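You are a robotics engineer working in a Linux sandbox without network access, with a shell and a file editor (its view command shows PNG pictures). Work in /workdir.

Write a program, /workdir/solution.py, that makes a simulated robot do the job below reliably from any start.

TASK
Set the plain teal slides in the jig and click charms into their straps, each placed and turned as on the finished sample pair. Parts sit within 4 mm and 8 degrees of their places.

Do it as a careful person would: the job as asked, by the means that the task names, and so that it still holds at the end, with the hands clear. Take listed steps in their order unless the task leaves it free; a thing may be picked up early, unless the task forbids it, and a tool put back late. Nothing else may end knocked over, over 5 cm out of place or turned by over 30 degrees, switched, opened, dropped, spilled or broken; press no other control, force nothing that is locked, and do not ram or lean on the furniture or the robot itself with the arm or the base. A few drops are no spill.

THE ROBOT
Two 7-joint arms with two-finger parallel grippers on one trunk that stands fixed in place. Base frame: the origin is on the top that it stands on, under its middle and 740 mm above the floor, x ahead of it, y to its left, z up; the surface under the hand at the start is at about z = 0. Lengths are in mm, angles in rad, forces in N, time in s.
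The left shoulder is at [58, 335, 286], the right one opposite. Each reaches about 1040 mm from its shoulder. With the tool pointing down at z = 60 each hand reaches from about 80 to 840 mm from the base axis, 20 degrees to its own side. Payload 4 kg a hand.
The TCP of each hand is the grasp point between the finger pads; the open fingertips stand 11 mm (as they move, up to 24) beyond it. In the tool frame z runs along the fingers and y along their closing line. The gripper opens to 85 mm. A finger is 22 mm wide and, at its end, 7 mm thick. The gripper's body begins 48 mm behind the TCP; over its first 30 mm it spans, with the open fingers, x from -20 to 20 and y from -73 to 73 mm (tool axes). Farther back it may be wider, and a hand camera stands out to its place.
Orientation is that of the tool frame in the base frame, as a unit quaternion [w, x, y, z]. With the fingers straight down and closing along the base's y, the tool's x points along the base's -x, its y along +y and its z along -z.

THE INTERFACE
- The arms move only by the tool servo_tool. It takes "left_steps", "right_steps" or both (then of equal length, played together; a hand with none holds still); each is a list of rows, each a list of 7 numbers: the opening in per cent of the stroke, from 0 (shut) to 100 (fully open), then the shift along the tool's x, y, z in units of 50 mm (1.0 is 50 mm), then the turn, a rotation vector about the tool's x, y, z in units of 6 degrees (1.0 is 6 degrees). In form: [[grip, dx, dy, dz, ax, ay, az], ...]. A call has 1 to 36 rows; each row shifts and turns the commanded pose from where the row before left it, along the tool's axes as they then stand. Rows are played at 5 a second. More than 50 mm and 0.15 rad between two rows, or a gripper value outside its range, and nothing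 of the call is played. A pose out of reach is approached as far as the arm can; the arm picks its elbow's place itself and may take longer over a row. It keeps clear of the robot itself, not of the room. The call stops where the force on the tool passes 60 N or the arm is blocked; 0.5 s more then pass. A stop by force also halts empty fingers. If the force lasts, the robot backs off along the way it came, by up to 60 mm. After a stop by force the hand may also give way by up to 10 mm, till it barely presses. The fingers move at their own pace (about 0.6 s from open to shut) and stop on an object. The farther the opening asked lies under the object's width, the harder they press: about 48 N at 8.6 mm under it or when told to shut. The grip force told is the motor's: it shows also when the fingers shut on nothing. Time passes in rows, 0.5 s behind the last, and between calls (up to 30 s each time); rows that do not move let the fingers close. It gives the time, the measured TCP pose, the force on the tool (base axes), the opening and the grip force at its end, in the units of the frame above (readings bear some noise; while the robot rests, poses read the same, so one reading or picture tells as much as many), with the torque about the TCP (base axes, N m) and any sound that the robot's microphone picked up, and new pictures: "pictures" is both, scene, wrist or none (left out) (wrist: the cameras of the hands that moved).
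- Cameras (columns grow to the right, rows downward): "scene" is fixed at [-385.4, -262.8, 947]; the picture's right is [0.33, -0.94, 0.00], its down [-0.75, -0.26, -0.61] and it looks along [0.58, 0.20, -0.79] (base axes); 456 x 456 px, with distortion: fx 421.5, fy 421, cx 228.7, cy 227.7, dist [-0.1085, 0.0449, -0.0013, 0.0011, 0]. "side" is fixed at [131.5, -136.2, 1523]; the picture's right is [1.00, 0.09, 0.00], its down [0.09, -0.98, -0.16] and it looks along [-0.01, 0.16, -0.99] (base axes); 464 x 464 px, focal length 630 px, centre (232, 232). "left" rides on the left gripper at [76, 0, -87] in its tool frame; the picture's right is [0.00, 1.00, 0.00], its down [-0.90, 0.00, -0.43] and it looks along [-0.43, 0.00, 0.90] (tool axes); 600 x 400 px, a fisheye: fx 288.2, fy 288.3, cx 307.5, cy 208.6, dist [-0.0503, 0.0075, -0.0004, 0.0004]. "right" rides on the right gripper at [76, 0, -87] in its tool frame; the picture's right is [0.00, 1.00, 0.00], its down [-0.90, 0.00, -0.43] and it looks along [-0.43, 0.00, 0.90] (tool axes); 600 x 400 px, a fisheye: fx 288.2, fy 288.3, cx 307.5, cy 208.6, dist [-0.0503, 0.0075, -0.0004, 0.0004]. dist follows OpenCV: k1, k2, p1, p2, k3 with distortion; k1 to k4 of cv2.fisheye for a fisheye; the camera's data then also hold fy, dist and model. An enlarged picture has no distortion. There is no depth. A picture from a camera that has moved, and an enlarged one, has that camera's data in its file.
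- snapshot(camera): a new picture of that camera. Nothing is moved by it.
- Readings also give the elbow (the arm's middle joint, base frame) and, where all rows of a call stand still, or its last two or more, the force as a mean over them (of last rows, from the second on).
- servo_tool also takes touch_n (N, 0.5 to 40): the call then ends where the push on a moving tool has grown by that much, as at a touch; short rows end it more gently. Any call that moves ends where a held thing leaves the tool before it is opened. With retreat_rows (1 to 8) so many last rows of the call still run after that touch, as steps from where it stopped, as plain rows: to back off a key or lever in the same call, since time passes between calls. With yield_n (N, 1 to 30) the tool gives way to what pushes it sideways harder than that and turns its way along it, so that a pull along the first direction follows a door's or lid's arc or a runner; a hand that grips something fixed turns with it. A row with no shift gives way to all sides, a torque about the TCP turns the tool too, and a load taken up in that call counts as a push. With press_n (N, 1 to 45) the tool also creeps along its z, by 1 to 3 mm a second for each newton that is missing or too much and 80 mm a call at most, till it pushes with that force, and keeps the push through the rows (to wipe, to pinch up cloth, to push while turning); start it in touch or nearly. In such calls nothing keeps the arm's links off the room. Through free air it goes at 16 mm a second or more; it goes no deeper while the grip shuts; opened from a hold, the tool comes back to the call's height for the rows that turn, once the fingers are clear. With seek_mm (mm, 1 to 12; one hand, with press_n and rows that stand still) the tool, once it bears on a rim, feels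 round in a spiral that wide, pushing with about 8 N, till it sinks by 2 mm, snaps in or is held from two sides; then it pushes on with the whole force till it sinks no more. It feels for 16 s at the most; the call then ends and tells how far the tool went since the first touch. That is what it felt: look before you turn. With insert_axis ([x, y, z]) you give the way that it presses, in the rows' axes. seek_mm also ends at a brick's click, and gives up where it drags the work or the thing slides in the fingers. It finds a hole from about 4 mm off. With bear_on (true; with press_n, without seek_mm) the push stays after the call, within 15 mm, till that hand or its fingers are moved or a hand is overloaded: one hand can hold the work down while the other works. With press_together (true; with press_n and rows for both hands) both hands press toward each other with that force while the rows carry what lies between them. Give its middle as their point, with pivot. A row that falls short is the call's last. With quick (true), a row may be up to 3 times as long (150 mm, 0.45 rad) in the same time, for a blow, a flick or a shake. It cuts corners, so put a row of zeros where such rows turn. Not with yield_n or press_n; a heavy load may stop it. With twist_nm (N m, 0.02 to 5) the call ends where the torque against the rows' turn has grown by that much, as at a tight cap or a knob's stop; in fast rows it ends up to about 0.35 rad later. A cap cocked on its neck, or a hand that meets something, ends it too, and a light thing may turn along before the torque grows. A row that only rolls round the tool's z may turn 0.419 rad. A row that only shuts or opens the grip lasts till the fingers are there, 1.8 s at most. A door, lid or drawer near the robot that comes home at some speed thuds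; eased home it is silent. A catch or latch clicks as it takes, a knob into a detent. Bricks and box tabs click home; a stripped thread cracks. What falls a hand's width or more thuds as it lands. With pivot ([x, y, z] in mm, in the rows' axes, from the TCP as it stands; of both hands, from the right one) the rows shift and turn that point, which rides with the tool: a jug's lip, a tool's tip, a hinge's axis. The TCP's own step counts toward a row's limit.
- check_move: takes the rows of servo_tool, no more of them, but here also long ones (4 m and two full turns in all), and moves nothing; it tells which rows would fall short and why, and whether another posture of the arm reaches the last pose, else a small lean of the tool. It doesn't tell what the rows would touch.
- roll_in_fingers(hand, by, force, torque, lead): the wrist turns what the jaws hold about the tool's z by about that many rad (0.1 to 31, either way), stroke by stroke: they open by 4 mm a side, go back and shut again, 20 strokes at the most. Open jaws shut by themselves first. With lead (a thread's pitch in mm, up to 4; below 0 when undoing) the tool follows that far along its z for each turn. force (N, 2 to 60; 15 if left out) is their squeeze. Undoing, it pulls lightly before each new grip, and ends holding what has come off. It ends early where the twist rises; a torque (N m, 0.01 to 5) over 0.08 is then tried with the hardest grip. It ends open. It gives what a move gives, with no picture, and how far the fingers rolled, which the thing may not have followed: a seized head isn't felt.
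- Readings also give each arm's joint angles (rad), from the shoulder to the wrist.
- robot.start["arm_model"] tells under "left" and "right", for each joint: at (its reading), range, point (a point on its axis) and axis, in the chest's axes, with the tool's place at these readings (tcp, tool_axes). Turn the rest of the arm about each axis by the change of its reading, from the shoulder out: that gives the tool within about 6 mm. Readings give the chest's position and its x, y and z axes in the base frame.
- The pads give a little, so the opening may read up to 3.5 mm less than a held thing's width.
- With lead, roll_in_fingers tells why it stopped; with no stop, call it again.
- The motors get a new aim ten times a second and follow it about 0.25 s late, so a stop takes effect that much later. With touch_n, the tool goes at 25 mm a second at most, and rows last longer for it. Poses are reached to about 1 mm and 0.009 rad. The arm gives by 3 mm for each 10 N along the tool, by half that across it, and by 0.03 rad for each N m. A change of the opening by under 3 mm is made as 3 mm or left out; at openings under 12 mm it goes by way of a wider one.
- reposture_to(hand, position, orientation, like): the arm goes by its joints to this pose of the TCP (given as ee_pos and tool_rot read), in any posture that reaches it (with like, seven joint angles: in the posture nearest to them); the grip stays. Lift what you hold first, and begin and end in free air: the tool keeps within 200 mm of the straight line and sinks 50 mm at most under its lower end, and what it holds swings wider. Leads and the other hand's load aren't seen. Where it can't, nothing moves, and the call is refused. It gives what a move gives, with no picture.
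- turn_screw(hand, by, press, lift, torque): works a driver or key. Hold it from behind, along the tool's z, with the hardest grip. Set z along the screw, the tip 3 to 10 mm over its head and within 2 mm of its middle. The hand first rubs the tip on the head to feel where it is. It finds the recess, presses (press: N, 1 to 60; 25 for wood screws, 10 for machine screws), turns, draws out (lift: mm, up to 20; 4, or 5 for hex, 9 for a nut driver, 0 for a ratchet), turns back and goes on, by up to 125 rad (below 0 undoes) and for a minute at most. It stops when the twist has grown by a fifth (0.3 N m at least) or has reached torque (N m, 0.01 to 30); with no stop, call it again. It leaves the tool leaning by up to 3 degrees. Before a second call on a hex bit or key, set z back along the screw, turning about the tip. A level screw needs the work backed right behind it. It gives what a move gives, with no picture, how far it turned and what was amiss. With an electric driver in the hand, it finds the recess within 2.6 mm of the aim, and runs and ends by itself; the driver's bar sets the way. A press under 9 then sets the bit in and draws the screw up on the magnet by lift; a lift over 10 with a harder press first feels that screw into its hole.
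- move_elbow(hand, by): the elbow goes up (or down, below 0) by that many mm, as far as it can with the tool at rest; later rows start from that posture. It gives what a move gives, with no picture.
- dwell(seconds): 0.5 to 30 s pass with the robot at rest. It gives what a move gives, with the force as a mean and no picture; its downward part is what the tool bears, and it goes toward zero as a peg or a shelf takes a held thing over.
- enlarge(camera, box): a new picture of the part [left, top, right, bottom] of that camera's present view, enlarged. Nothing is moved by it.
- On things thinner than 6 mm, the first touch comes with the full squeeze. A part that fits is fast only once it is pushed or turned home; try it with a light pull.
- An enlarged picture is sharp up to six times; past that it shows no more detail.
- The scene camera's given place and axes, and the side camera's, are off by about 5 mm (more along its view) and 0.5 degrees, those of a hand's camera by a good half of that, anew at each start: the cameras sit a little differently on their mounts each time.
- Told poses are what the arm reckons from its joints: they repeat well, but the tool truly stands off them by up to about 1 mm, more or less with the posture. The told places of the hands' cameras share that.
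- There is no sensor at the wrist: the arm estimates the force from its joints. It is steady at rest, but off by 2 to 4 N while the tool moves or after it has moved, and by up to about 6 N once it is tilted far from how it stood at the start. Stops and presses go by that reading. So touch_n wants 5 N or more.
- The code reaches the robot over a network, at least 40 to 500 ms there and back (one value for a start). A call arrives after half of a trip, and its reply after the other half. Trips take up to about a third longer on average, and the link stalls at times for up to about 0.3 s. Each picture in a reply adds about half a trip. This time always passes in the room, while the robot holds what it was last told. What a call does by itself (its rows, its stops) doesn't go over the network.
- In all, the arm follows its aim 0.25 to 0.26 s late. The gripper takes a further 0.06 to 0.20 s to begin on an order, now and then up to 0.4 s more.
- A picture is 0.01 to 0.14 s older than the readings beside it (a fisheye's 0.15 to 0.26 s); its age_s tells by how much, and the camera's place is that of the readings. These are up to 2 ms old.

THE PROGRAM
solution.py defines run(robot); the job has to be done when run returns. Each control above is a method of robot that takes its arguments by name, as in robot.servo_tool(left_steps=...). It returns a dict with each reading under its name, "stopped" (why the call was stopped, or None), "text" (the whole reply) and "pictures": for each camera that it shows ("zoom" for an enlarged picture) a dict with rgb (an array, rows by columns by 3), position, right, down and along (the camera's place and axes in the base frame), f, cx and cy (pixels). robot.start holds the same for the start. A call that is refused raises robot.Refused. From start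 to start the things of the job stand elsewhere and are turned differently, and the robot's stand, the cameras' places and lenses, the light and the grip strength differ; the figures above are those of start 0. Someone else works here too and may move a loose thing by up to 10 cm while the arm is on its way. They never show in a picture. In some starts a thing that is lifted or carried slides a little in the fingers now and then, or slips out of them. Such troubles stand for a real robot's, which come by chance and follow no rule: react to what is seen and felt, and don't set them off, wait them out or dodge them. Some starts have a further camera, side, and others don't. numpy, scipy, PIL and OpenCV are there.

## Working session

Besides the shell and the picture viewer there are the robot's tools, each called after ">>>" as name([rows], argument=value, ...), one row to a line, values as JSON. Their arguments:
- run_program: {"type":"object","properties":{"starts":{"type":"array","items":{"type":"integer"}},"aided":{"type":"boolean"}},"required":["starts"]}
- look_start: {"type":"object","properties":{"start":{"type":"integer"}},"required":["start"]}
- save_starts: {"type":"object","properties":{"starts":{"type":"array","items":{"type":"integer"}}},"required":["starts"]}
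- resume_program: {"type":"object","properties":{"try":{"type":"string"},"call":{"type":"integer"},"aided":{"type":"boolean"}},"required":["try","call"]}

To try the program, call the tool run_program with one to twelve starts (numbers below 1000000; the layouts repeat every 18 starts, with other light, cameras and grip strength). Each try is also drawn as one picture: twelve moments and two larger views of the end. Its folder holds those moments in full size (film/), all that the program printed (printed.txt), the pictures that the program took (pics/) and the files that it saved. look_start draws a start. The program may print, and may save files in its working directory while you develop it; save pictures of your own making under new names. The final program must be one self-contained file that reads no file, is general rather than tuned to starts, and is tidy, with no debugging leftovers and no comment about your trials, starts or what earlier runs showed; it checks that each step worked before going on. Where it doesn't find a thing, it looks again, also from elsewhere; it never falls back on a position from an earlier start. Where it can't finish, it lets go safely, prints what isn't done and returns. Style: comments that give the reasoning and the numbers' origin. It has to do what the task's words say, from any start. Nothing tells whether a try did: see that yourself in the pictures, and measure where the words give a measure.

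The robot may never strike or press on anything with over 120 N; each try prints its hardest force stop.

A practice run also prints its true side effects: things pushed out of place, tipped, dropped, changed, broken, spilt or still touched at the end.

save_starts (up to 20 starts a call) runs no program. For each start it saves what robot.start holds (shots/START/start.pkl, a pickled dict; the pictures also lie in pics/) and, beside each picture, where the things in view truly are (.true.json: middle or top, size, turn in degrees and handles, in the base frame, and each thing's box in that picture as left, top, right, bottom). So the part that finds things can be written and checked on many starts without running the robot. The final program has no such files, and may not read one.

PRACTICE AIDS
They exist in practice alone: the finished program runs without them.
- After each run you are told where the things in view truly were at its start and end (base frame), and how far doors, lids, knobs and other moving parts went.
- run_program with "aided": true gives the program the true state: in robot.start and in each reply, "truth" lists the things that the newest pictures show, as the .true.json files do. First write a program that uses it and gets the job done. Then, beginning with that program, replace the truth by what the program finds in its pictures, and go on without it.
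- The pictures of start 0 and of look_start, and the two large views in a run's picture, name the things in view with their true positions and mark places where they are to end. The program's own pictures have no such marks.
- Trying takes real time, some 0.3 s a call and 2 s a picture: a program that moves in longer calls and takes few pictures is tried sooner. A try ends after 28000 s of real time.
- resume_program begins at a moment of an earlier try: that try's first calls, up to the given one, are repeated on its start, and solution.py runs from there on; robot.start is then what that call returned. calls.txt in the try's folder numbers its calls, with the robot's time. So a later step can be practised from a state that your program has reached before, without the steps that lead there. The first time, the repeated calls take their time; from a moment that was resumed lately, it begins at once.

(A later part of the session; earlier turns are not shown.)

```bash
cd /workdir; ls; ls dev; wc -l dev/p*.py
```

```text
cam.py
data
dev
dev_bak1
dev_bak_018
dev_bak_019
dev_bak_030
dev_bak_031
dev_bak_033
dev_bak_036
dev_bak_040
mont.py
pics
runs
shots
solution.py
start0
calls.py
cues.py
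d_dev.py
d_drop.py
d_log.py
d_seat.py
d_truth.py
dbg.py
ed.py
fake.py
final.py
full.sh
h.py
he_left.pkl
he_right.pkl
jt.py
ld.py
mk.sh
p0_doc.py
p1_geom.py
p2_parts.py
p3_vision.py
p4_motion.py
p5_things.py
p6_survey.py
p7_plan.py
p8_job.py
rv.py
sim.py
sim2.py
sim3.py
sims.sh
tab.py
v.py
w.py
wide.py
x1.py
x10.py
x11.py
x12.py
x13.py
x14.py
x2.py
x3.py
x4.py
x5.py
x6.py
x7.py
x8.py
x9.py
x_base.py
x_kin.py
    14 dev/p0_doc.py
   127 dev/p1_geom.py
   199 dev/p2_parts.py
   211 dev/p3_vision.py
   579 dev/p4_motion.py
   148 dev/p5_things.py
   312 dev/p6_survey.py
   233 dev/p7_plan.py
   626 dev/p8_job.py
  2449 total
```

```bash
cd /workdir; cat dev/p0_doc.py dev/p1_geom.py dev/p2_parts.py
```

```text
"""Sets the plain slides in the jig and clicks charms into their straps as on the sample pair.

1. The hand cameras are calibrated on their own finger pads.  They then find the jig, the slides,
   the rack, the sign and the loose charms, and read from the sample which charm goes where.
2. Each plain slide is lifted into its pocket; a look has to find it in the middle.
3. Each charm is taken by its head, stood in its hole and pressed with the shut fingertips until
   it is heard to snap.  One that lies on its face or side is taken by the peg and handed over, or
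   is turned by way of the rack.
4. At the end the slides' places and their charms are compared with the sample once more.

Every step is checked by a picture, the fingers' gap, a touch or a sound.  After a mishap the
hands are emptied, the thing is looked for again, and the step is planned anew.
"""

import re
from collections import namedtuple
from contextlib import suppress
from functools import cached_property, lru_cache, partial, reduce
from itertools import islice, product

import cv2
import numpy as np
from numpy.lib.stride_tricks import sliding_window_view
from scipy.ndimage import gaussian_filter1d, maximum_filter1d
from scipy.spatial.distance import cdist
from scipy.spatial.transform import Rotation, Slerp

# ---------------------------------------------------------------------------------------------
# Geometry.  Lengths are in mm.  A pose is a 4 x 4 matrix; most helpers also take stacks of them.
# ---------------------------------------------------------------------------------------------

EX, EY, EZ = np.eye(3)
rad, deg = np.radians, np.degrees


def norm(v):
    return np.linalg.norm(v, axis=-1)


def unit(v):
    return v / np.maximum(norm(v), 1e-9)[..., None]


def turn(axis, angle):
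    """Rotation matrices."""
    K = np.cross(np.eye(3), unit(np.asarray(axis, float))[..., None, :])
    a = np.asarray(angle, float)[..., None, None]
    return np.eye(3) + np.sin(a) * K + (1 - np.cos(a)) * (K @ K)


def pose_of(R=np.eye(3), p=(0, 0, 0)):
    p = np.asarray(p, float)
    T = np.zeros(np.broadcast_shapes(R.shape[:-2], p.shape[:-1]) + (4, 4))
    T[..., :3, :3], T[..., :3, 3], T[..., 3, 3] = R, p, 1
    return T


def shift(x, y, z):
    return pose_of(p=(x, y, z))


def flat_pose(x, y, z, yaw):
    return pose_of(turn(EZ, yaw), (x, y, z))


def rot(T):
    return T[..., :3, :3]


def pos(T):
    return T[..., :3, 3]


def inv(T):
    return np.linalg.inv(T)


def carry(T, points):
    """Points (n x 3) taken from a pose's own frame to the frame that it is given in."""
    return points @ np.swapaxes(rot(T), -1, -2) + pos(T)[..., None, :]


def moved(T, by):
    return pose_of(rot(T), pos(T) + by)


def rotvec(R):
    return Rotation.from_matrix(R).as_rotvec()


def from_rotvec(v):
    return Rotation.from_rotvec(v).as_matrix()


def yaw_of(T):
    return np.arctan2(T[..., 1, 0], T[..., 0, 0])


def wrap(angle, period=2 * np.pi):
    return (angle + period / 2) % period - period / 2


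def grid(*axes):
    return np.stack(np.meshgrid(*axes, indexing="ij"), -1).reshape(-1, len(axes))


def at_height(xy, z):
    return np.column_stack([xy, np.broadcast_to(z, len(xy))])


def circle(radius, centre=(0, 0), n=48):
    a = np.arange(n) * 2 * np.pi / n
    return np.column_stack([np.cos(a), np.sin(a)]) * radius + centre


def along(line, step, closed=True):
    """Evenly spaced points on a polyline, and its direction at each."""
    line = np.asarray(line, float)
    if closed:
        line = np.vstack([line, line[:1]])
    run = np.r_[0, np.cumsum(norm(np.diff(line, axis=0)))]
    n = max(1, round(run[-1] / step))
    s = (np.arange(n) + 0.5) * run[-1] / n

    def point(at):
        return np.column_stack([np.interp(at, run, c) for c in line.T])

    return point(s), unit(point(s + step / 4) - point(s - step / 4))


def edges_of(lines, step, closed=True):
    """Several polylines as one array of rows [x, y, z, direction]."""
    return np.vstack([np.hstack(along(line, step, closed)) for line in lines])


def box_distance(points, low, high):
    """Signed distance of points from an axis-parallel box."""
    d = np.maximum(np.asarray(low) - points, points - np.asarray(high))
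    return norm(np.maximum(d, 0)) + np.minimum(d.max(-1), 0)


# ---------------------------------------------------------------------------------------------
# The gripper and the parts.  Sizes are from the robot's description, or were measured on
# enlarged pictures from the hand cameras.
# ---------------------------------------------------------------------------------------------

STROKE = 85.0       # the gripper's widest opening
SPARE = 7.0         # the fingers open this much wider than what they take
PAD_HALF = 11.0     # half a finger's width
DOWN = np.diag([-1.0, 1.0, -1.0])   # fingers straight down, closing along the base's y


def fingertip(gap):
    """How far the tips stand beyond the TCP: they swing on 57.5 mm links, from 11 to 24.5 mm."""
    return np.sqrt(57.5 ** 2 - (gap / 2 - 5.5) ** 2) - 33


def gripper_boxes(gap):
    """The hand as boxes (low corner, high corner) in the tool frame; the first four are thin."""
    h, tip = gap / 2, fingertip(gap)
    finger = [((-PAD_HALF, h, tip - 37.5), (PAD_HALF, h + 7.5, tip)),     # pad
              ((-7.5, h + 6, tip - 40), (7.5, h + 13.5, tip - 6)),        # its backing
              ((-15, h + 1, tip - 60), (15, h + 33, tip - 39)),           # knuckle
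              ((-20, min(h, 10), -92), (20, max(66, h + 33), -55))]       # links
    both = [box for (a, b) in finger
            for box in ((a, b), ((a[0], -b[1], a[2]), (b[0], -a[1], b[2])))]
    return np.array(both + [((-20, -42, -102), (20, 42, -48)),            # palm
                            ((-56, -17, -123), (-30, 17, -84)),           # connector
                            ((35, -15, -125), (98, 15, -83)),             # camera
                            ((30, -45, -170), (76, 45, -134))])           # wrist module


def box_skin(low, high, step):
    axes = [np.linspace(a, b, int(np.ceil((b - a) / step)) + 1) for a, b in zip(low, high)]
    points = grid(*axes)
    return points[box_distance(points, low, high) > -1e-6]


@lru_cache(maxsize=None)
def gripper_skin(gap):
    """Rows [x, y, z, margin] on the hand: the fingers need little room, the rest gets more."""
    boxes = gripper_boxes(gap)
    fingers = np.vstack([box_skin(*box, 5.5) for box in boxes[:4]])
    body = np.vstack([box_skin(*box, 17) for box in boxes[4:]]
                     + [at_height(circle(38, n=14), z) for z in range(-102, -230, -25)])
    return np.vstack([at_height(fingers, 0), at_height(body, 4)])


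def pad_edges(gap):
    """The edges of both pads that a hand's own camera sees sharply, in the tool frame."""
    h, tip, x = gap / 2, fingertip(gap), PAD_HALF
    lines = np.array([[(x, h + 1.54, tip - 36), (x, h + 1.54, tip - 6)],      # light strip, inside
                      [(x, h + 6.57, tip - 36), (x, h + 6.57, tip - 14)],     # and outside
                      [(x, h + 2, tip - 37.5), (x, h + 6, tip - 37.5)],       # its rear end
                      [(x - 1, h + 1, tip - 1.94), (x - 1, h + 6, tip - 1.94)],   # rounded tip
                      [(-x, h, tip - 34), (-x, h, tip - 6)]])                 # far edge
    return edges_of([*lines, *(lines * (1, -1, 1))], 0.7, closed=False)


def spikes(n, outer, inner):
    """A star's outline, with one point up."""
    return circle(1, n=2 * n)[:, ::-1] * np.tile([outer, inner], n)[:, None]


HEAD = 9.0          # thickness of a charm's head
PEG = 8.0           # length of the peg under it
PEG_RADIUS = 3.0    # it tapers to 1.8 mm over its last 2 mm
EMBLEM = 0.7        # the emblem stands this far out of the face
MIDDLE = EZ * HEAD / 2


def sphere(n):
    """Evenly spread directions."""
    z, angle = np.linspace(-1, 1, 2 * n + 1)[1::2], np.arange(n) * np.pi * (3 - 5 ** 0.5)
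    return at_height(np.column_stack([np.cos(angle), np.sin(angle)]) * np.sqrt(1 - z * z)[:, None], z)


SIGHTS = sphere(200)


class Outline:
    """A flat figure made of polygons, with a table of the signed distance from its border."""

    def __init__(self, pieces, half, scale, rounding=0.0):
        self.half, self.scale = half, scale     # the table's reach in mm, and its cells per mm
        cells = np.zeros((2 * half * scale + 1,) * 2, np.uint8)
        for piece in pieces:
            corners = np.round((np.array(piece) + half) * scale * 16).astype(np.int32)
            cv2.fillPoly(cells, [corners], 1, shift=4)
        if rounding:
            disc = cv2.getStructuringElement(cv2.MORPH_ELLIPSE, (2 * round(rounding * scale) + 1,) * 2)
            cells = cv2.morphologyEx(cells, cv2.MORPH_OPEN, disc)
        inside, outside = (cv2.distanceTransform(c, cv2.DIST_L2, 0) for c in (cells, 1 - cells))
        self.table = (outside - inside) / scale

    def border(self, level=0.0):
        """The line at that distance from the border, counter-clockwise."""
        inside = (self.table < level).astype(np.uint8)
        contour = cv2.findContours(inside, cv2.RETR_EXTERNAL, cv2.CHAIN_APPROX_NONE)[0][0]
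        return gaussian_filter1d(contour[::-1, 0] / self.scale - self.half, 2, 0, mode="wrap")

    def distance(self, xy):
        near = np.clip(xy, -self.half, self.half)
        cell = np.round((near + self.half) * self.scale).astype(int)
        return self.table[cell[..., 1], cell[..., 0]] + norm(xy - near)


class Shape:
    """A kind of charm.  Its frame: origin where the peg meets the head, z out of the face."""

    def __init__(self, name, pieces, emblem, symmetry, grips, rounding=0.0):
        self.name, self.symmetry, self.grips = name, symmetry, grips
        self.figure = Outline(pieces, 16, 20, rounding)
        self.outline = self.figure.border()
        self.rim, heading = along(self.outline, 0.2)
        heading = unit(np.roll(self.rim, -1, 0) - np.roll(self.rim, 1, 0))
        self.outward = heading[:, ::-1] * (1, -1)
        self.bend = np.arccos(np.clip(np.sum(np.roll(heading, 2, 0) * np.roll(heading, -2, 0), 1),
                                      -1, 1))
        self.corners = (self.bend > 0.9) & (self.bend == maximum_filter1d(self.bend, 9, mode="wrap"))
        self.emblem = np.array(emblem)
        self.fixed_edges = np.vstack([
            edges_of([at_height(self.outline, z) for z in (0, HEAD)], 1.0),
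            edges_of([at_height(self.emblem, HEAD + EMBLEM), at_height(circle(1.8), -PEG),
                      at_height(circle(PEG_RADIUS), 0)], 1.0)])
        self.skin = np.vstack([at_height(self.rim[::8], z) for z in (0, HEAD / 2, HEAD)]
                              + [at_height(circle(r, n=8), z)
                                 for r, z in ((1.8, -PEG), (PEG_RADIUS, 2 - PEG), (PEG_RADIUS, -3))]
                              + [at_height(self.emblem[::4], HEAD + EMBLEM)])

    def distance(self, points):
        """Signed distance (roughly) of points in the charm's frame from the charm."""
        xy, z = points[..., :2], points[..., 2]
        head = np.maximum(self.figure.distance(xy), np.abs(z - HEAD / 2) - HEAD / 2)
        radius = np.interp(z, (-PEG, 2 - PEG), (1.8, PEG_RADIUS))
        return np.minimum(head, np.maximum(norm(xy) - radius, np.abs(z + PEG / 2 - 1) - PEG / 2 - 1))

    def face(self, scale):
        """Points on the face: its outline, shrunk."""
        return at_height(scale * self.rim[::8], HEAD)

    def edges_from(self, eye):
        """Creases and outlines that can be seen from a point given in the charm's frame."""
        facing = np.sum(self.outward * (eye[:2] - self.rim), 1) > 0
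        upright = self.corners | ((facing != np.roll(facing, 1)) & (self.bend < 0.9))
        upright &= ~np.roll(upright, 1) & ~np.roll(upright, 2)
        walls = [(*xy, z, 0, 0, 1) for xy in self.rim[upright] for z in np.arange(1, HEAD)]
        side = np.cross(unit(eye * (1, 1, 0) + 1e-6), EZ)
        peg = edges_of([[s * 1.8 - PEG * EZ, s * PEG_RADIUS + (2 - PEG) * EZ, s * PEG_RADIUS]
                        for s in (side, -side)], 1.0, closed=False)
        e = np.vstack([self.fixed_edges, peg, np.reshape(walls, (-1, 6))])
        sight = unit(eye - e[:, :3])
        steps = np.array([0.5, 1, 1.7, 2.5, 3.5, 5, 6.5, 8, 10, 12, 14, 17, 20])
        clear = self.distance(e[:, None, :3] + sight[:, None] * steps[:, None]).min(1) > -0.17
        return e[clear & (norm(np.cross(sight, e[:, 3:])) > 0.3)]

    @cached_property
    def looks(self):
        """For each line of sight, 80 of the edges that it shows, about the head's middle."""
        seen = [self.edges_from(200 * sight) for sight in SIGHTS]
        picks = [e[np.linspace(0, len(e) - 1, 80).astype(int)] for e in seen]
        return np.array(picks) - np.r_[MIDDLE, 0, 0, 0]

    @cached_property
    def attitudes(self):
        """All ways in which it can be turned, 15 degrees apart."""
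        leans = np.array([turn(np.cross(EZ, sight), np.arccos(sight[2])) for sight in SIGHTS])
        spins = np.linspace(0, 2 * np.pi / self.symmetry, -(-24 // self.symmetry), endpoint=False)
        return (leans[:, None] @ turn(EZ, spins)).reshape(-1, 3, 3)

    def edges(self, view, pose):
        return self.edges_from(carry(inv(pose), view.eye[None])[0])


# Last come the closing lines (degrees from the charm's x) on which flat pads hold a head
# squarely, each with half the distance between the points that a pad touches there.  Where that
# is 0 the head is held between two bulges, which is less sure.
SHAPES = {shape.name: shape for shape in (
    Shape("heart", [circle(6.5, (5, 3.5)), circle(6.5, (-5, 3.5)),
                    [(0, -11.5), (10.6, 0.4), (0, 4), (-10.6, 0.4)]],
          spikes(4, 3.7, 1.35), 1, {0: 0, 41.7: 1, 90: 5, 138.3: 1}),
    Shape("flower", [circle(7.2)] + [circle(4.35, c) for c in circle(7.25, n=6)[:, ::-1]],
          circle(4.0), 6, {30 * k: 0 if k % 2 else 3.6 for k in range(6)}),
    Shape("star", [spikes(5, 14.15, 6.98)],
          circle(3.05), 5, {18 * k: 6.8 if k % 2 else 0 for k in range(10)}, rounding=1.2),
    Shape("fish", [circle(np.array([8.95, 7.1]), (2.5, 0)), [(-11.45, 6.35), (-11.45, -6.35), (-4, 0)]],
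          circle(1.9, (5.95, 1.75)), 1, {0: 1, 90: 1}))}

# A slide's frame: origin under its middle, x towards the toes.  The outline is that of the rim
# round the jig's left pocket, as rows [x, outer side, inner side]; a sole is 8.7 mm smaller.
RIM = np.array([(-116.4, 1, -1), (-114.7, 16.5, -15.5), (-110, 26.2, -25.3), (-102.5, 33.2, -32.2),
                (-88, 39.2, -38.3), (-72, 41.4, -40.5), (-44, 41.4, -39.9), (-27, 43.7, -40.8),
                (0, 47.6, -45.3), (23, 50.2, -49.4), (50, 51.1, -51.2), (75, 47.7, -49.4),
                (90, 42, -44.6), (100, 35.2, -38.8), (110, 23.5, -27.8), (114, 14, -19), (116.2, 0, -4)])
FOOT = Outline([np.vstack([RIM[:, :2], RIM[::-1, ::2]])], 125, 4)
SOLE = -8.7
STRAP_TOP = 60.0
STRAP_ENDS = (-2.3, 68.5)
HOLES = at_height(grid((15, 51), (-15, 15)), STRAP_TOP)
HOLE_RADIUS = 3.35
```

```bash
cd /workdir; cat dev/p3_vision.py dev/p5_things.py
```

```text
# ---------------------------------------------------------------------------------------------
# Pictures
# ---------------------------------------------------------------------------------------------

def camera_pose(picture):
    axes = np.column_stack([picture[k] for k in ("right", "down", "along")])
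    return pose_of(Rotation.from_matrix(axes).as_matrix(), picture["position"])


class View:
    """An enlarged (so undistorted) picture, with the pose of the camera that took it."""

    def __init__(self, picture, pose):
        self.rgb = cv2.GaussianBlur(picture["rgb"].astype(np.float32), (0, 0), 0.7)
        self.f, self.centre = picture["f"], np.array([picture["cx"], picture["cy"]]) - 0.5
        self.pose = pose

    @property
    def eye(self):
        return pos(self.pose)

    def pixel(self, points):
        local = (points - self.eye) @ rot(self.pose)
        return local[..., :2] / np.maximum(local[..., 2:], 1e-3) * self.f + self.centre

    def ray(self, pixel):
        return unit(rot(self.pose) @ np.r_[pixel - self.centre, self.f])

    def shows(self, points):
        uv = self.pixel(points)
        return np.all((uv > 2) & (uv < np.array(self.rgb.shape[1::-1]) - 3), -1)

    def colours(self, points):
        """The picture's colours at a two-dimensional array of points."""
        uv = self.pixel(points).astype(np.float32)
        return cv2.remap(self.rgb, uv[..., 0], uv[..., 1], cv2.INTER_LINEAR,
                         borderMode=cv2.BORDER_REPLICATE)

    @cached_property
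    def white(self):
        """The table's colour; in a wide view, that is most of what is light."""
        sound = self.rgb[self.rgb.max(2) < 250]     # burnt-out spots have lost their colour
        return np.median(sound[sound.min(1) >= np.percentile(sound.min(1), 60)], 0)

    def hsv(self, points, white=None):
        """Hue (-60 to 300 degrees), saturation and brightness; by default against the table."""
        rgb = self.colours(points) / (white or self.white) * self.shows(points)[..., None]
        hue, saturation, brightness = cv2.split(cv2.cvtColor(rgb.astype(np.float32), cv2.COLOR_RGB2HSV))
        return (hue + 60) % 360 - 60, saturation, brightness


class EdgeMap:
    """How near each spot of a picture is to an edge, for eight directions, in coarse cells."""

    BORDER = 12     # empty cells round it, so that shifted outlines stay inside

    def __init__(self, view, cell):
        self.view, self.cell = view, cell       # cell: in pixels
        fine = cv2.resize(view.rgb, None, fx=3 / cell, fy=3 / cell, interpolation=cv2.INTER_AREA)
        gx, gy = (cv2.Scharr(fine, cv2.CV_32F, *d) / 16 for d in ((1, 0), (0, 1)))
        xx, xy, yy = (np.mean(a * b, 2) for a, b in ((gx, gx), (gx, gy), (gy, gy)))
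        strength = np.hypot(xx - yy, 2 * xy)
        angle, strength = np.arctan2(2 * xy, xx - yy) + np.pi, strength / (strength + 9 ** 2)
        layers = []
        for k in range(8):
            layer = strength * np.maximum(np.cos(angle - k * np.pi / 4), 0) ** 2
            layer = cv2.GaussianBlur(cv2.dilate(layer, np.ones((3, 3))), (0, 0), 1.2)
            layers.append(np.pad(layer[1::3, 1::3], self.BORDER))
        self.layers = np.array(layers, np.float32)

    def match(self, points, directions, reach):
        """Slides each set of edges by up to reach cells; gives its best score and shift (px)."""
        uv = self.view.pixel(points)
        du, dv = np.moveaxis(self.view.pixel(points + directions) - uv, -1, 0)
        layer = np.round(np.arctan2(dv, du) * 8 / np.pi).astype(int) % 8
        width = 2 * reach + 1
        windows = sliding_window_view(self.layers, (width, width), (1, 2))
        corner = np.floor((uv + 0.5) / self.cell).astype(int) + self.BORDER - reach
        u, v = np.moveaxis(np.clip(corner, 0, np.array(windows.shape[2:0:-1]) - 1), -1, 0)
        total = sum(windows[layer[:, i], v[:, i], u[:, i]] for i in range(u.shape[1]))
        total = total.reshape(len(points), -1) / u.shape[1]
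        best = total.argmax(1)
        return total.max(1), (np.column_stack([best % width, best // width]) - reach) * self.cell


def meeting_point(views, pixels):
    """The point nearest to one ray from each view."""
    across = [np.eye(3) - np.outer(ray, ray) for ray in map(View.ray, views, pixels)]
    return np.linalg.solve(sum(across), sum(a @ view.eye for a, view in zip(across, views)))


def find_edges(view, points, directions, reach):
    """Looks across each expected edge for a step in colour, up to reach mm away.

    Returns the direction searched, the step's offset along it, and its contrast in grey levels.
    """
    across = unit(np.cross(points - view.eye, directions))
    pixel = np.median(norm(points - view.eye)) / view.f
    step = max(reach / 10, 0.7 * pixel)
    n = max(3, round(reach / step))
    s = np.arange(-n - 1, n + 2) * step
    line = points[:, None] + across[:, None] * s[:, None]
    profile = sum(view.colours(line + directions[:, None] * k * step) for k in (-1.5, 0, 1.5)) / 3
    contrast = norm(profile[:, 2:] - profile[:, :-2]) / 3 ** 0.5
    peak = (contrast[:, 1:-1] >= contrast[:, :-2]) & (contrast[:, 1:-1] >= contrast[:, 2:])
    nearness = np.exp(-(s[2:-2] / (n * step)) ** 2)
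    k = np.argmax(peak * contrast[:, 1:-1] / (contrast[:, 1:-1] + 15) * nearness, 1) + 1
    i = np.arange(len(points))
    a, b, c = contrast[i, k - 1], contrast[i, k], contrast[i, k + 1]
    offset = s[k + 1] + step * np.clip((c - a) / np.maximum(4 * b - 2 * a - 2 * c, 1e-6), -1, 1)
    return across, offset, b * peak[i, k - 1] * view.shows(points)


def fit_pose(edges, views, pose, reaches, doubt=(20, 1.0), prior=None):
    """Moves a pose until the thing's edges lie on those in the pictures.

    edges(view, pose) gives the edges that this view should show, in the thing's frame.  The
    search narrows by reaches (mm).  doubt is how far the prior pose may be off (mm, rad; one
    number each, or one per axis).  Returns the pose and the share of the edges that was found.
    """
    prior = pose if prior is None else prior
    stiffness = np.r_[np.ones(3) / np.square(doubt[0]), np.ones(3) / np.square(doubt[1])]
    share = 0.0
    for reach in reaches:
        rows, offsets, weights = [], [], []
        for view in views:
            e = edges(view, pose)
            if len(e) < 4:
                continue
            points = carry(pose, e[:, :3])
            across, offset, contrast = find_edges(view, points, e[:, 3:] @ rot(pose).T, reach)
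            rows.append(np.hstack([across, np.cross(points - pos(pose), across)]))
            offsets.append(offset)
            weights.append(contrast ** 2 / (contrast ** 2 + 5 ** 2))    # grain gives 1 to 3 levels
        if not rows:
            return pose, 0.0
        J, b, w0 = np.vstack(rows), np.concatenate(offsets), np.concatenate(weights)
        back = np.r_[pos(prior) - pos(pose), rotvec(rot(prior) @ rot(pose).T)]
        x = np.zeros(6)
        for scale in reach * np.array([0.8, 0.4, 0.3]):
            w = w0 / (1 + ((b - J @ x) / scale) ** 2) ** 2 / max(scale, 0.3) ** 2
            x = np.linalg.solve(J.T * w @ J + np.diag(stiffness), J.T @ (w * b) + stiffness * back)
        share = np.mean((w0 > 0.4) & (np.abs(b - J @ x) < reach / 2))
        pose = pose_of(from_rotvec(x[3:]) @ rot(pose), pos(pose) + x[:3])
    return pose, share


def mount_error(view, gap):
    """Where a hand's camera really sits, from how it sees its own pads; and how well they fit.

    The view has the camera's told pose in the tool frame.  That is off by some millimetres, most
    of all along the line of sight.
    """
    edges, near = pad_edges(gap), EdgeMap(view, view.f / 130)
    offsets = grid(*[np.arange(-n, n + 0.1, step) for n, step in ((8, 0.8), (8, 0.8), (16, 2))])
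    offsets = offsets @ rot(view.pose).T
    score = near.match(edges[::2, :3] + offsets[:, None], edges[::2, 3:], 0)[0]
    fits = [fit_pose(lambda *_: edges, [view], shift(*offset), (1, 0.6, 0.4, 0.4), (6, 0.008), np.eye(4))
            for offset in offsets[np.argsort(-score)[:12]]]
    pads, share = max(fits, key=lambda fit: fit[1])
    return inv(pads @ view.pose) @ view.pose, share


def likeness(view, pose, word, size):
    """How well the print round a pose's origin matches a word of that height and length; x is up.

    The right word gives about 0.8, anything else less than 0.4.
    """
    place = at_height(grid(np.arange(34, -34, -1) / 32, np.arange(84, -84, -1) / 128) * size, 0)
    ink = -view.colours(carry(pose, place).reshape(68, -1, 3))[..., 1]
    ink -= cv2.GaussianBlur(ink, (0, 0), 10)
    letters = cv2.putText(np.zeros((120, 500), np.uint8), word, (10, 90), 0, 3, 255, 11)
    x, y, w, h = cv2.boundingRect(letters)
    letters = cv2.resize(letters[y:y + h, x:x + w], (128, 32), interpolation=cv2.INTER_AREA)
    return cv2.matchTemplate(ink, letters.astype(np.float32), cv2.TM_CCOEFF_NORMED).max()


def search_flat(edges, view, centre, z):
    """Tries a thing that stands level at height z at all turns near a point; the best fit first."""
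    yaws = rad(np.arange(0, 360, 3))
    poses = flat_pose(*centre[:2], z, yaws)
    e, distance = edges(view, poses[0]), norm(view.eye - centre)
    near = EdgeMap(view, 3 * view.f / distance)
    score, by = near.match(carry(poses, e[:, :3]), carry(pose_of(rot(poses)), e[:, 3:]), 8)
    fits = []
    for _ in range(4):
        i = np.argmax(score)
        ray = view.ray(view.pixel(centre) + by[i])
        pose = moved(poses[i], view.eye + ray * (centre - view.eye)[2] / ray[2] - centre)
        fits.append(fit_pose(edges, [view], pose, (6, 4, 2.5, 1.5, 1.5), ((20, 20, 0.01), (1e-4, 1e-4, 0.2))))
        score[np.abs(wrap(yaws - yaws[i])) < rad(12)] = 0
    return sorted(fits, key=lambda fit: -fit[1])


def search_charm(shape, views, centre, upright=False):
    """Tries a shape in all attitudes within 8 mm of a point; gives the likeliest fits."""
    R, total, spots = shape.attitudes, 0, []
    if upright:
        R = turn(EZ, rad(np.arange(0, 360, 10)))
    for view in views:
        e = shape.looks[np.argmax((view.eye - centre) @ R @ SIGHTS.T, 1)]
        near = EdgeMap(view, view.f / norm(view.eye - centre))
        score, by = near.match(carry(pose_of(R, centre), e[..., :3]), carry(pose_of(R), e[..., 3:]), 8)
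        total, spots = total + score, spots + [by + view.pixel(centre)]
    fits = []
    for _ in range(2 if upright else 8):
        i = np.argmax(total)
        pose = pose_of(R[i], meeting_point(views, [spot[i] for spot in spots]) - R[i] @ MIDDLE)
        fits.append(fit_pose(shape.edges, views, pose, (2.5, 1.5, 1, 0.6)))
        total[np.einsum("nij,ij->n", R, R[i]) > 1 + 2 * np.cos(rad(25))] = 0
    return fits


# ---------------------------------------------------------------------------------------------
# The things of the job: their bulk, and the edges that they show
# ---------------------------------------------------------------------------------------------

MAT = 3.0       # thickness of the mat under the sample pair


def rectangle(x, y):
    return np.array([(x, y), (-x, y), (-x, -y), (x, -y)])


def rings(centres, radius):
    return edges_of([at_height(circle(radius), 0) + centre for centre in centres], 0.8)


class Charm(Solid):
    STANDOFF = 32.0     # from this far back the camera sees it between the fingertips
    squeezes = (0,)     # the openings that are asked for, until the fingers press firmly

    def __init__(self, shape, pose):
        super().__init__(pose, (-13, -13, -PEG), (13, 13, HEAD + EMBLEM))
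        self.shape, self.skin = shape, shape.skin
        self.distance, self.edges = shape.distance, shape.edges
        self.name, self.snapped = f"{shape.name} charm", False


class Slide(Solid):
    FEET = {1: "LEFT", -1: "RIGHT"}     # by side: the sign of y in the jig's frame
    FOOTBED, LIP = 21.0, 28.0
    STANDOFF = 60.0     # the fingertips stop above the strap, wherever that may have been moved
    SQUASHED = 46.0     # at this opening the foam presses back with 7 to 12 N
    RINGS = rings(HOLES - EZ, HOLE_RADIUS)      # the holes' borders show a little under the top
    STRAP = edges_of([at_height([(x, -28), (x, 28)], STRAP_TOP - 1) for x in STRAP_ENDS], 2, closed=False)

    def __init__(self, pose, side=1, finished=False):
        super().__init__(pose, (-108, -44, 0), (108, 44, STRAP_TOP))
        self.side, self.finished, self.name = side, finished, f"{self.FEET[side].lower()} slide"
        self.squash = 1.0       # a grip on the strap shortens it by this factor
        self.sole, heading = along(FOOT.border(SOLE) * (1, side), 3)
        self.outward = unit(heading[:, ::-1] * (side, -side))
        self.skin = np.vstack([at_height(self.sole[::4], z) for z in (0, self.LIP)])

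    @property
    def leaning(self):
        """One picture may suggest a tilt of up to 4 degrees where there is none."""
        return self.pose[2, 2] < np.cos(rad(5))

    @property
    def fragile(self):
        """With only one or two charms the strap still folds in a grip, and they pop out."""
        return len(self.riders) in (1, 2)

    @property
    def squeezes(self):
        """More charms make it stiff; then 2 mm under the width of its waist are enough."""
        return (66, self.SQUASHED) if len(self.riders) > 2 else (self.SQUASHED,)

    def distance(self, points):
        inward = FOOT.distance(points[:, :2] * (1, self.side)) - SOLE
        top = np.where(inward < -12, self.FOOTBED, self.LIP)
        strap = box_distance(points, (STRAP_ENDS[0], -44, 0), (STRAP_ENDS[1], 44, STRAP_TOP))
        return np.minimum(np.maximum(inward, points[:, 2] - top), strap)

    def bears(self, charm):
        """Whether a charm lies on it, and not beside it."""
        x, y, _ = carry(inv(self.pose) @ charm.pose, MIDDLE[None])[0]
        return FOOT.distance(np.array([x, y * self.side])) < SOLE

    def edges(self, view, pose):
        """The sole's outline is its rounded lip, or its foot where the wall faces the camera."""
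        eye = carry(inv(pose), view.eye[None])[0]
        facing = np.sum(self.outward * (eye[:2] - self.sole), 1) > 0
        sole = np.column_stack([self.sole, np.where(facing, 5, 23),
                                at_height(self.outward[:, ::-1] * (-1, 1), 0)])
        x_at_strap = sole[:, 0] + (eye[0] - sole[:, 0]) * (STRAP_TOP - sole[:, 2]) / (eye[2] - sole[:, 2])
        spans = np.sort([sole[:, 0], x_at_strap], 0)
        shown = (spans[1] < STRAP_ENDS[0] - 5) | (spans[0] > STRAP_ENDS[1] + 5)
        holes = self.RINGS
        for socket in self.riders:
            holes = np.vstack([holes[norm(holes[:, :3] - pos(socket.places[0])) > 6], socket.face])
        e = np.vstack([holes, self.STRAP, sole[shown]])
        e[:, 0] += (1 - self.squash) * (np.mean(STRAP_ENDS) - e[:, 0])
        return e

    def read_foot(self, view):
        """The side, from the word printed across the heel; None if there is none."""
        heel = self.pose @ shift(-82.5, 0, self.FOOTBED)
        return next((side for side, word in self.FEET.items() if likeness(view, heel, word, (8, 32)) > 0.55), None)


class Jig(Solid):
    """A 9 mm board with a 5 mm rim round each pocket; x towards the toes."""

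    TOP, RIM_TOP, RIM_WIDTH, POCKET = 9.0, 14.0, 7.0, 53.0

    def __init__(self, pose):
        super().__init__(pose, (-122, -120, 0), (122, 120, self.RIM_TOP))

    def rims(self, level):
        return [at_height((FOOT.border(level) + (0, self.POCKET)) * (1, side), self.RIM_TOP - 1)
                for side in Slide.FEET]

    def edges(self, *_):
        """The edges are bevelled, so they show a little inside the bulk."""
        return edges_of([at_height(rectangle(121.3, 119.3), self.TOP), *self.rims(-0.7), *self.rims(-7.3)], 4)

    def pocket(self, side):
        """A slide's place; the rim leaves a little more room at the toes than at the heel."""
        return self.pose @ shift(-0.8, side * self.POCKET, self.TOP)

    def distance(self, points):
        xy = np.column_stack([points[:, 0], np.abs(points[:, 1]) - self.POCKET])
        rim = np.abs(FOOT.distance(xy) + self.RIM_WIDTH / 2) - self.RIM_WIDTH / 2
        return np.minimum(box_distance(points, self.low, (*self.high[:2], self.TOP)),
                          np.maximum(rim, points[:, 2] - self.RIM_TOP))


class Rack(Solid):
    """A block with ten holes, in which a charm stands upright."""

    TOP = 14.0
    HOLES = at_height(grid(np.arange(-100, 101, 50), (-25, 25)), TOP)
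    RINGS = rings(HOLES, 3.6)

    def __init__(self, pose):
        super().__init__(pose, (-128, -55, 0), (128, 55, self.TOP))
        self.taken = np.zeros(len(self.HOLES), bool)    # holes that had a charm at first sight

    def edges(self, *_):
        return np.vstack([edges_of([at_height(rectangle(*self.high[:2]), self.TOP)], 4), self.RINGS])


class Sign(Solid):
    """A card that leans back on two struts.  Its frame: origin under its word, x to the back."""

    WORD = pose_of(turn(EY, rad(-60)), (0, 0, 68))

    def __init__(self, pose):
        super().__init__(pose, (-42, -86, 0), (52, 86, 95))

    def distance(self, points):
        slopes = (points - (-42, 0, 0)) @ (-0.87, 0, 0.5), (points - (52, 0, 0)) @ (0.95, 0, 0.32)
        return np.maximum(super().distance(points), np.maximum(*slopes))

    def read(self, view):
        return likeness(view, self.pose @ self.WORD, "SAMPLE", (23, 130))
```

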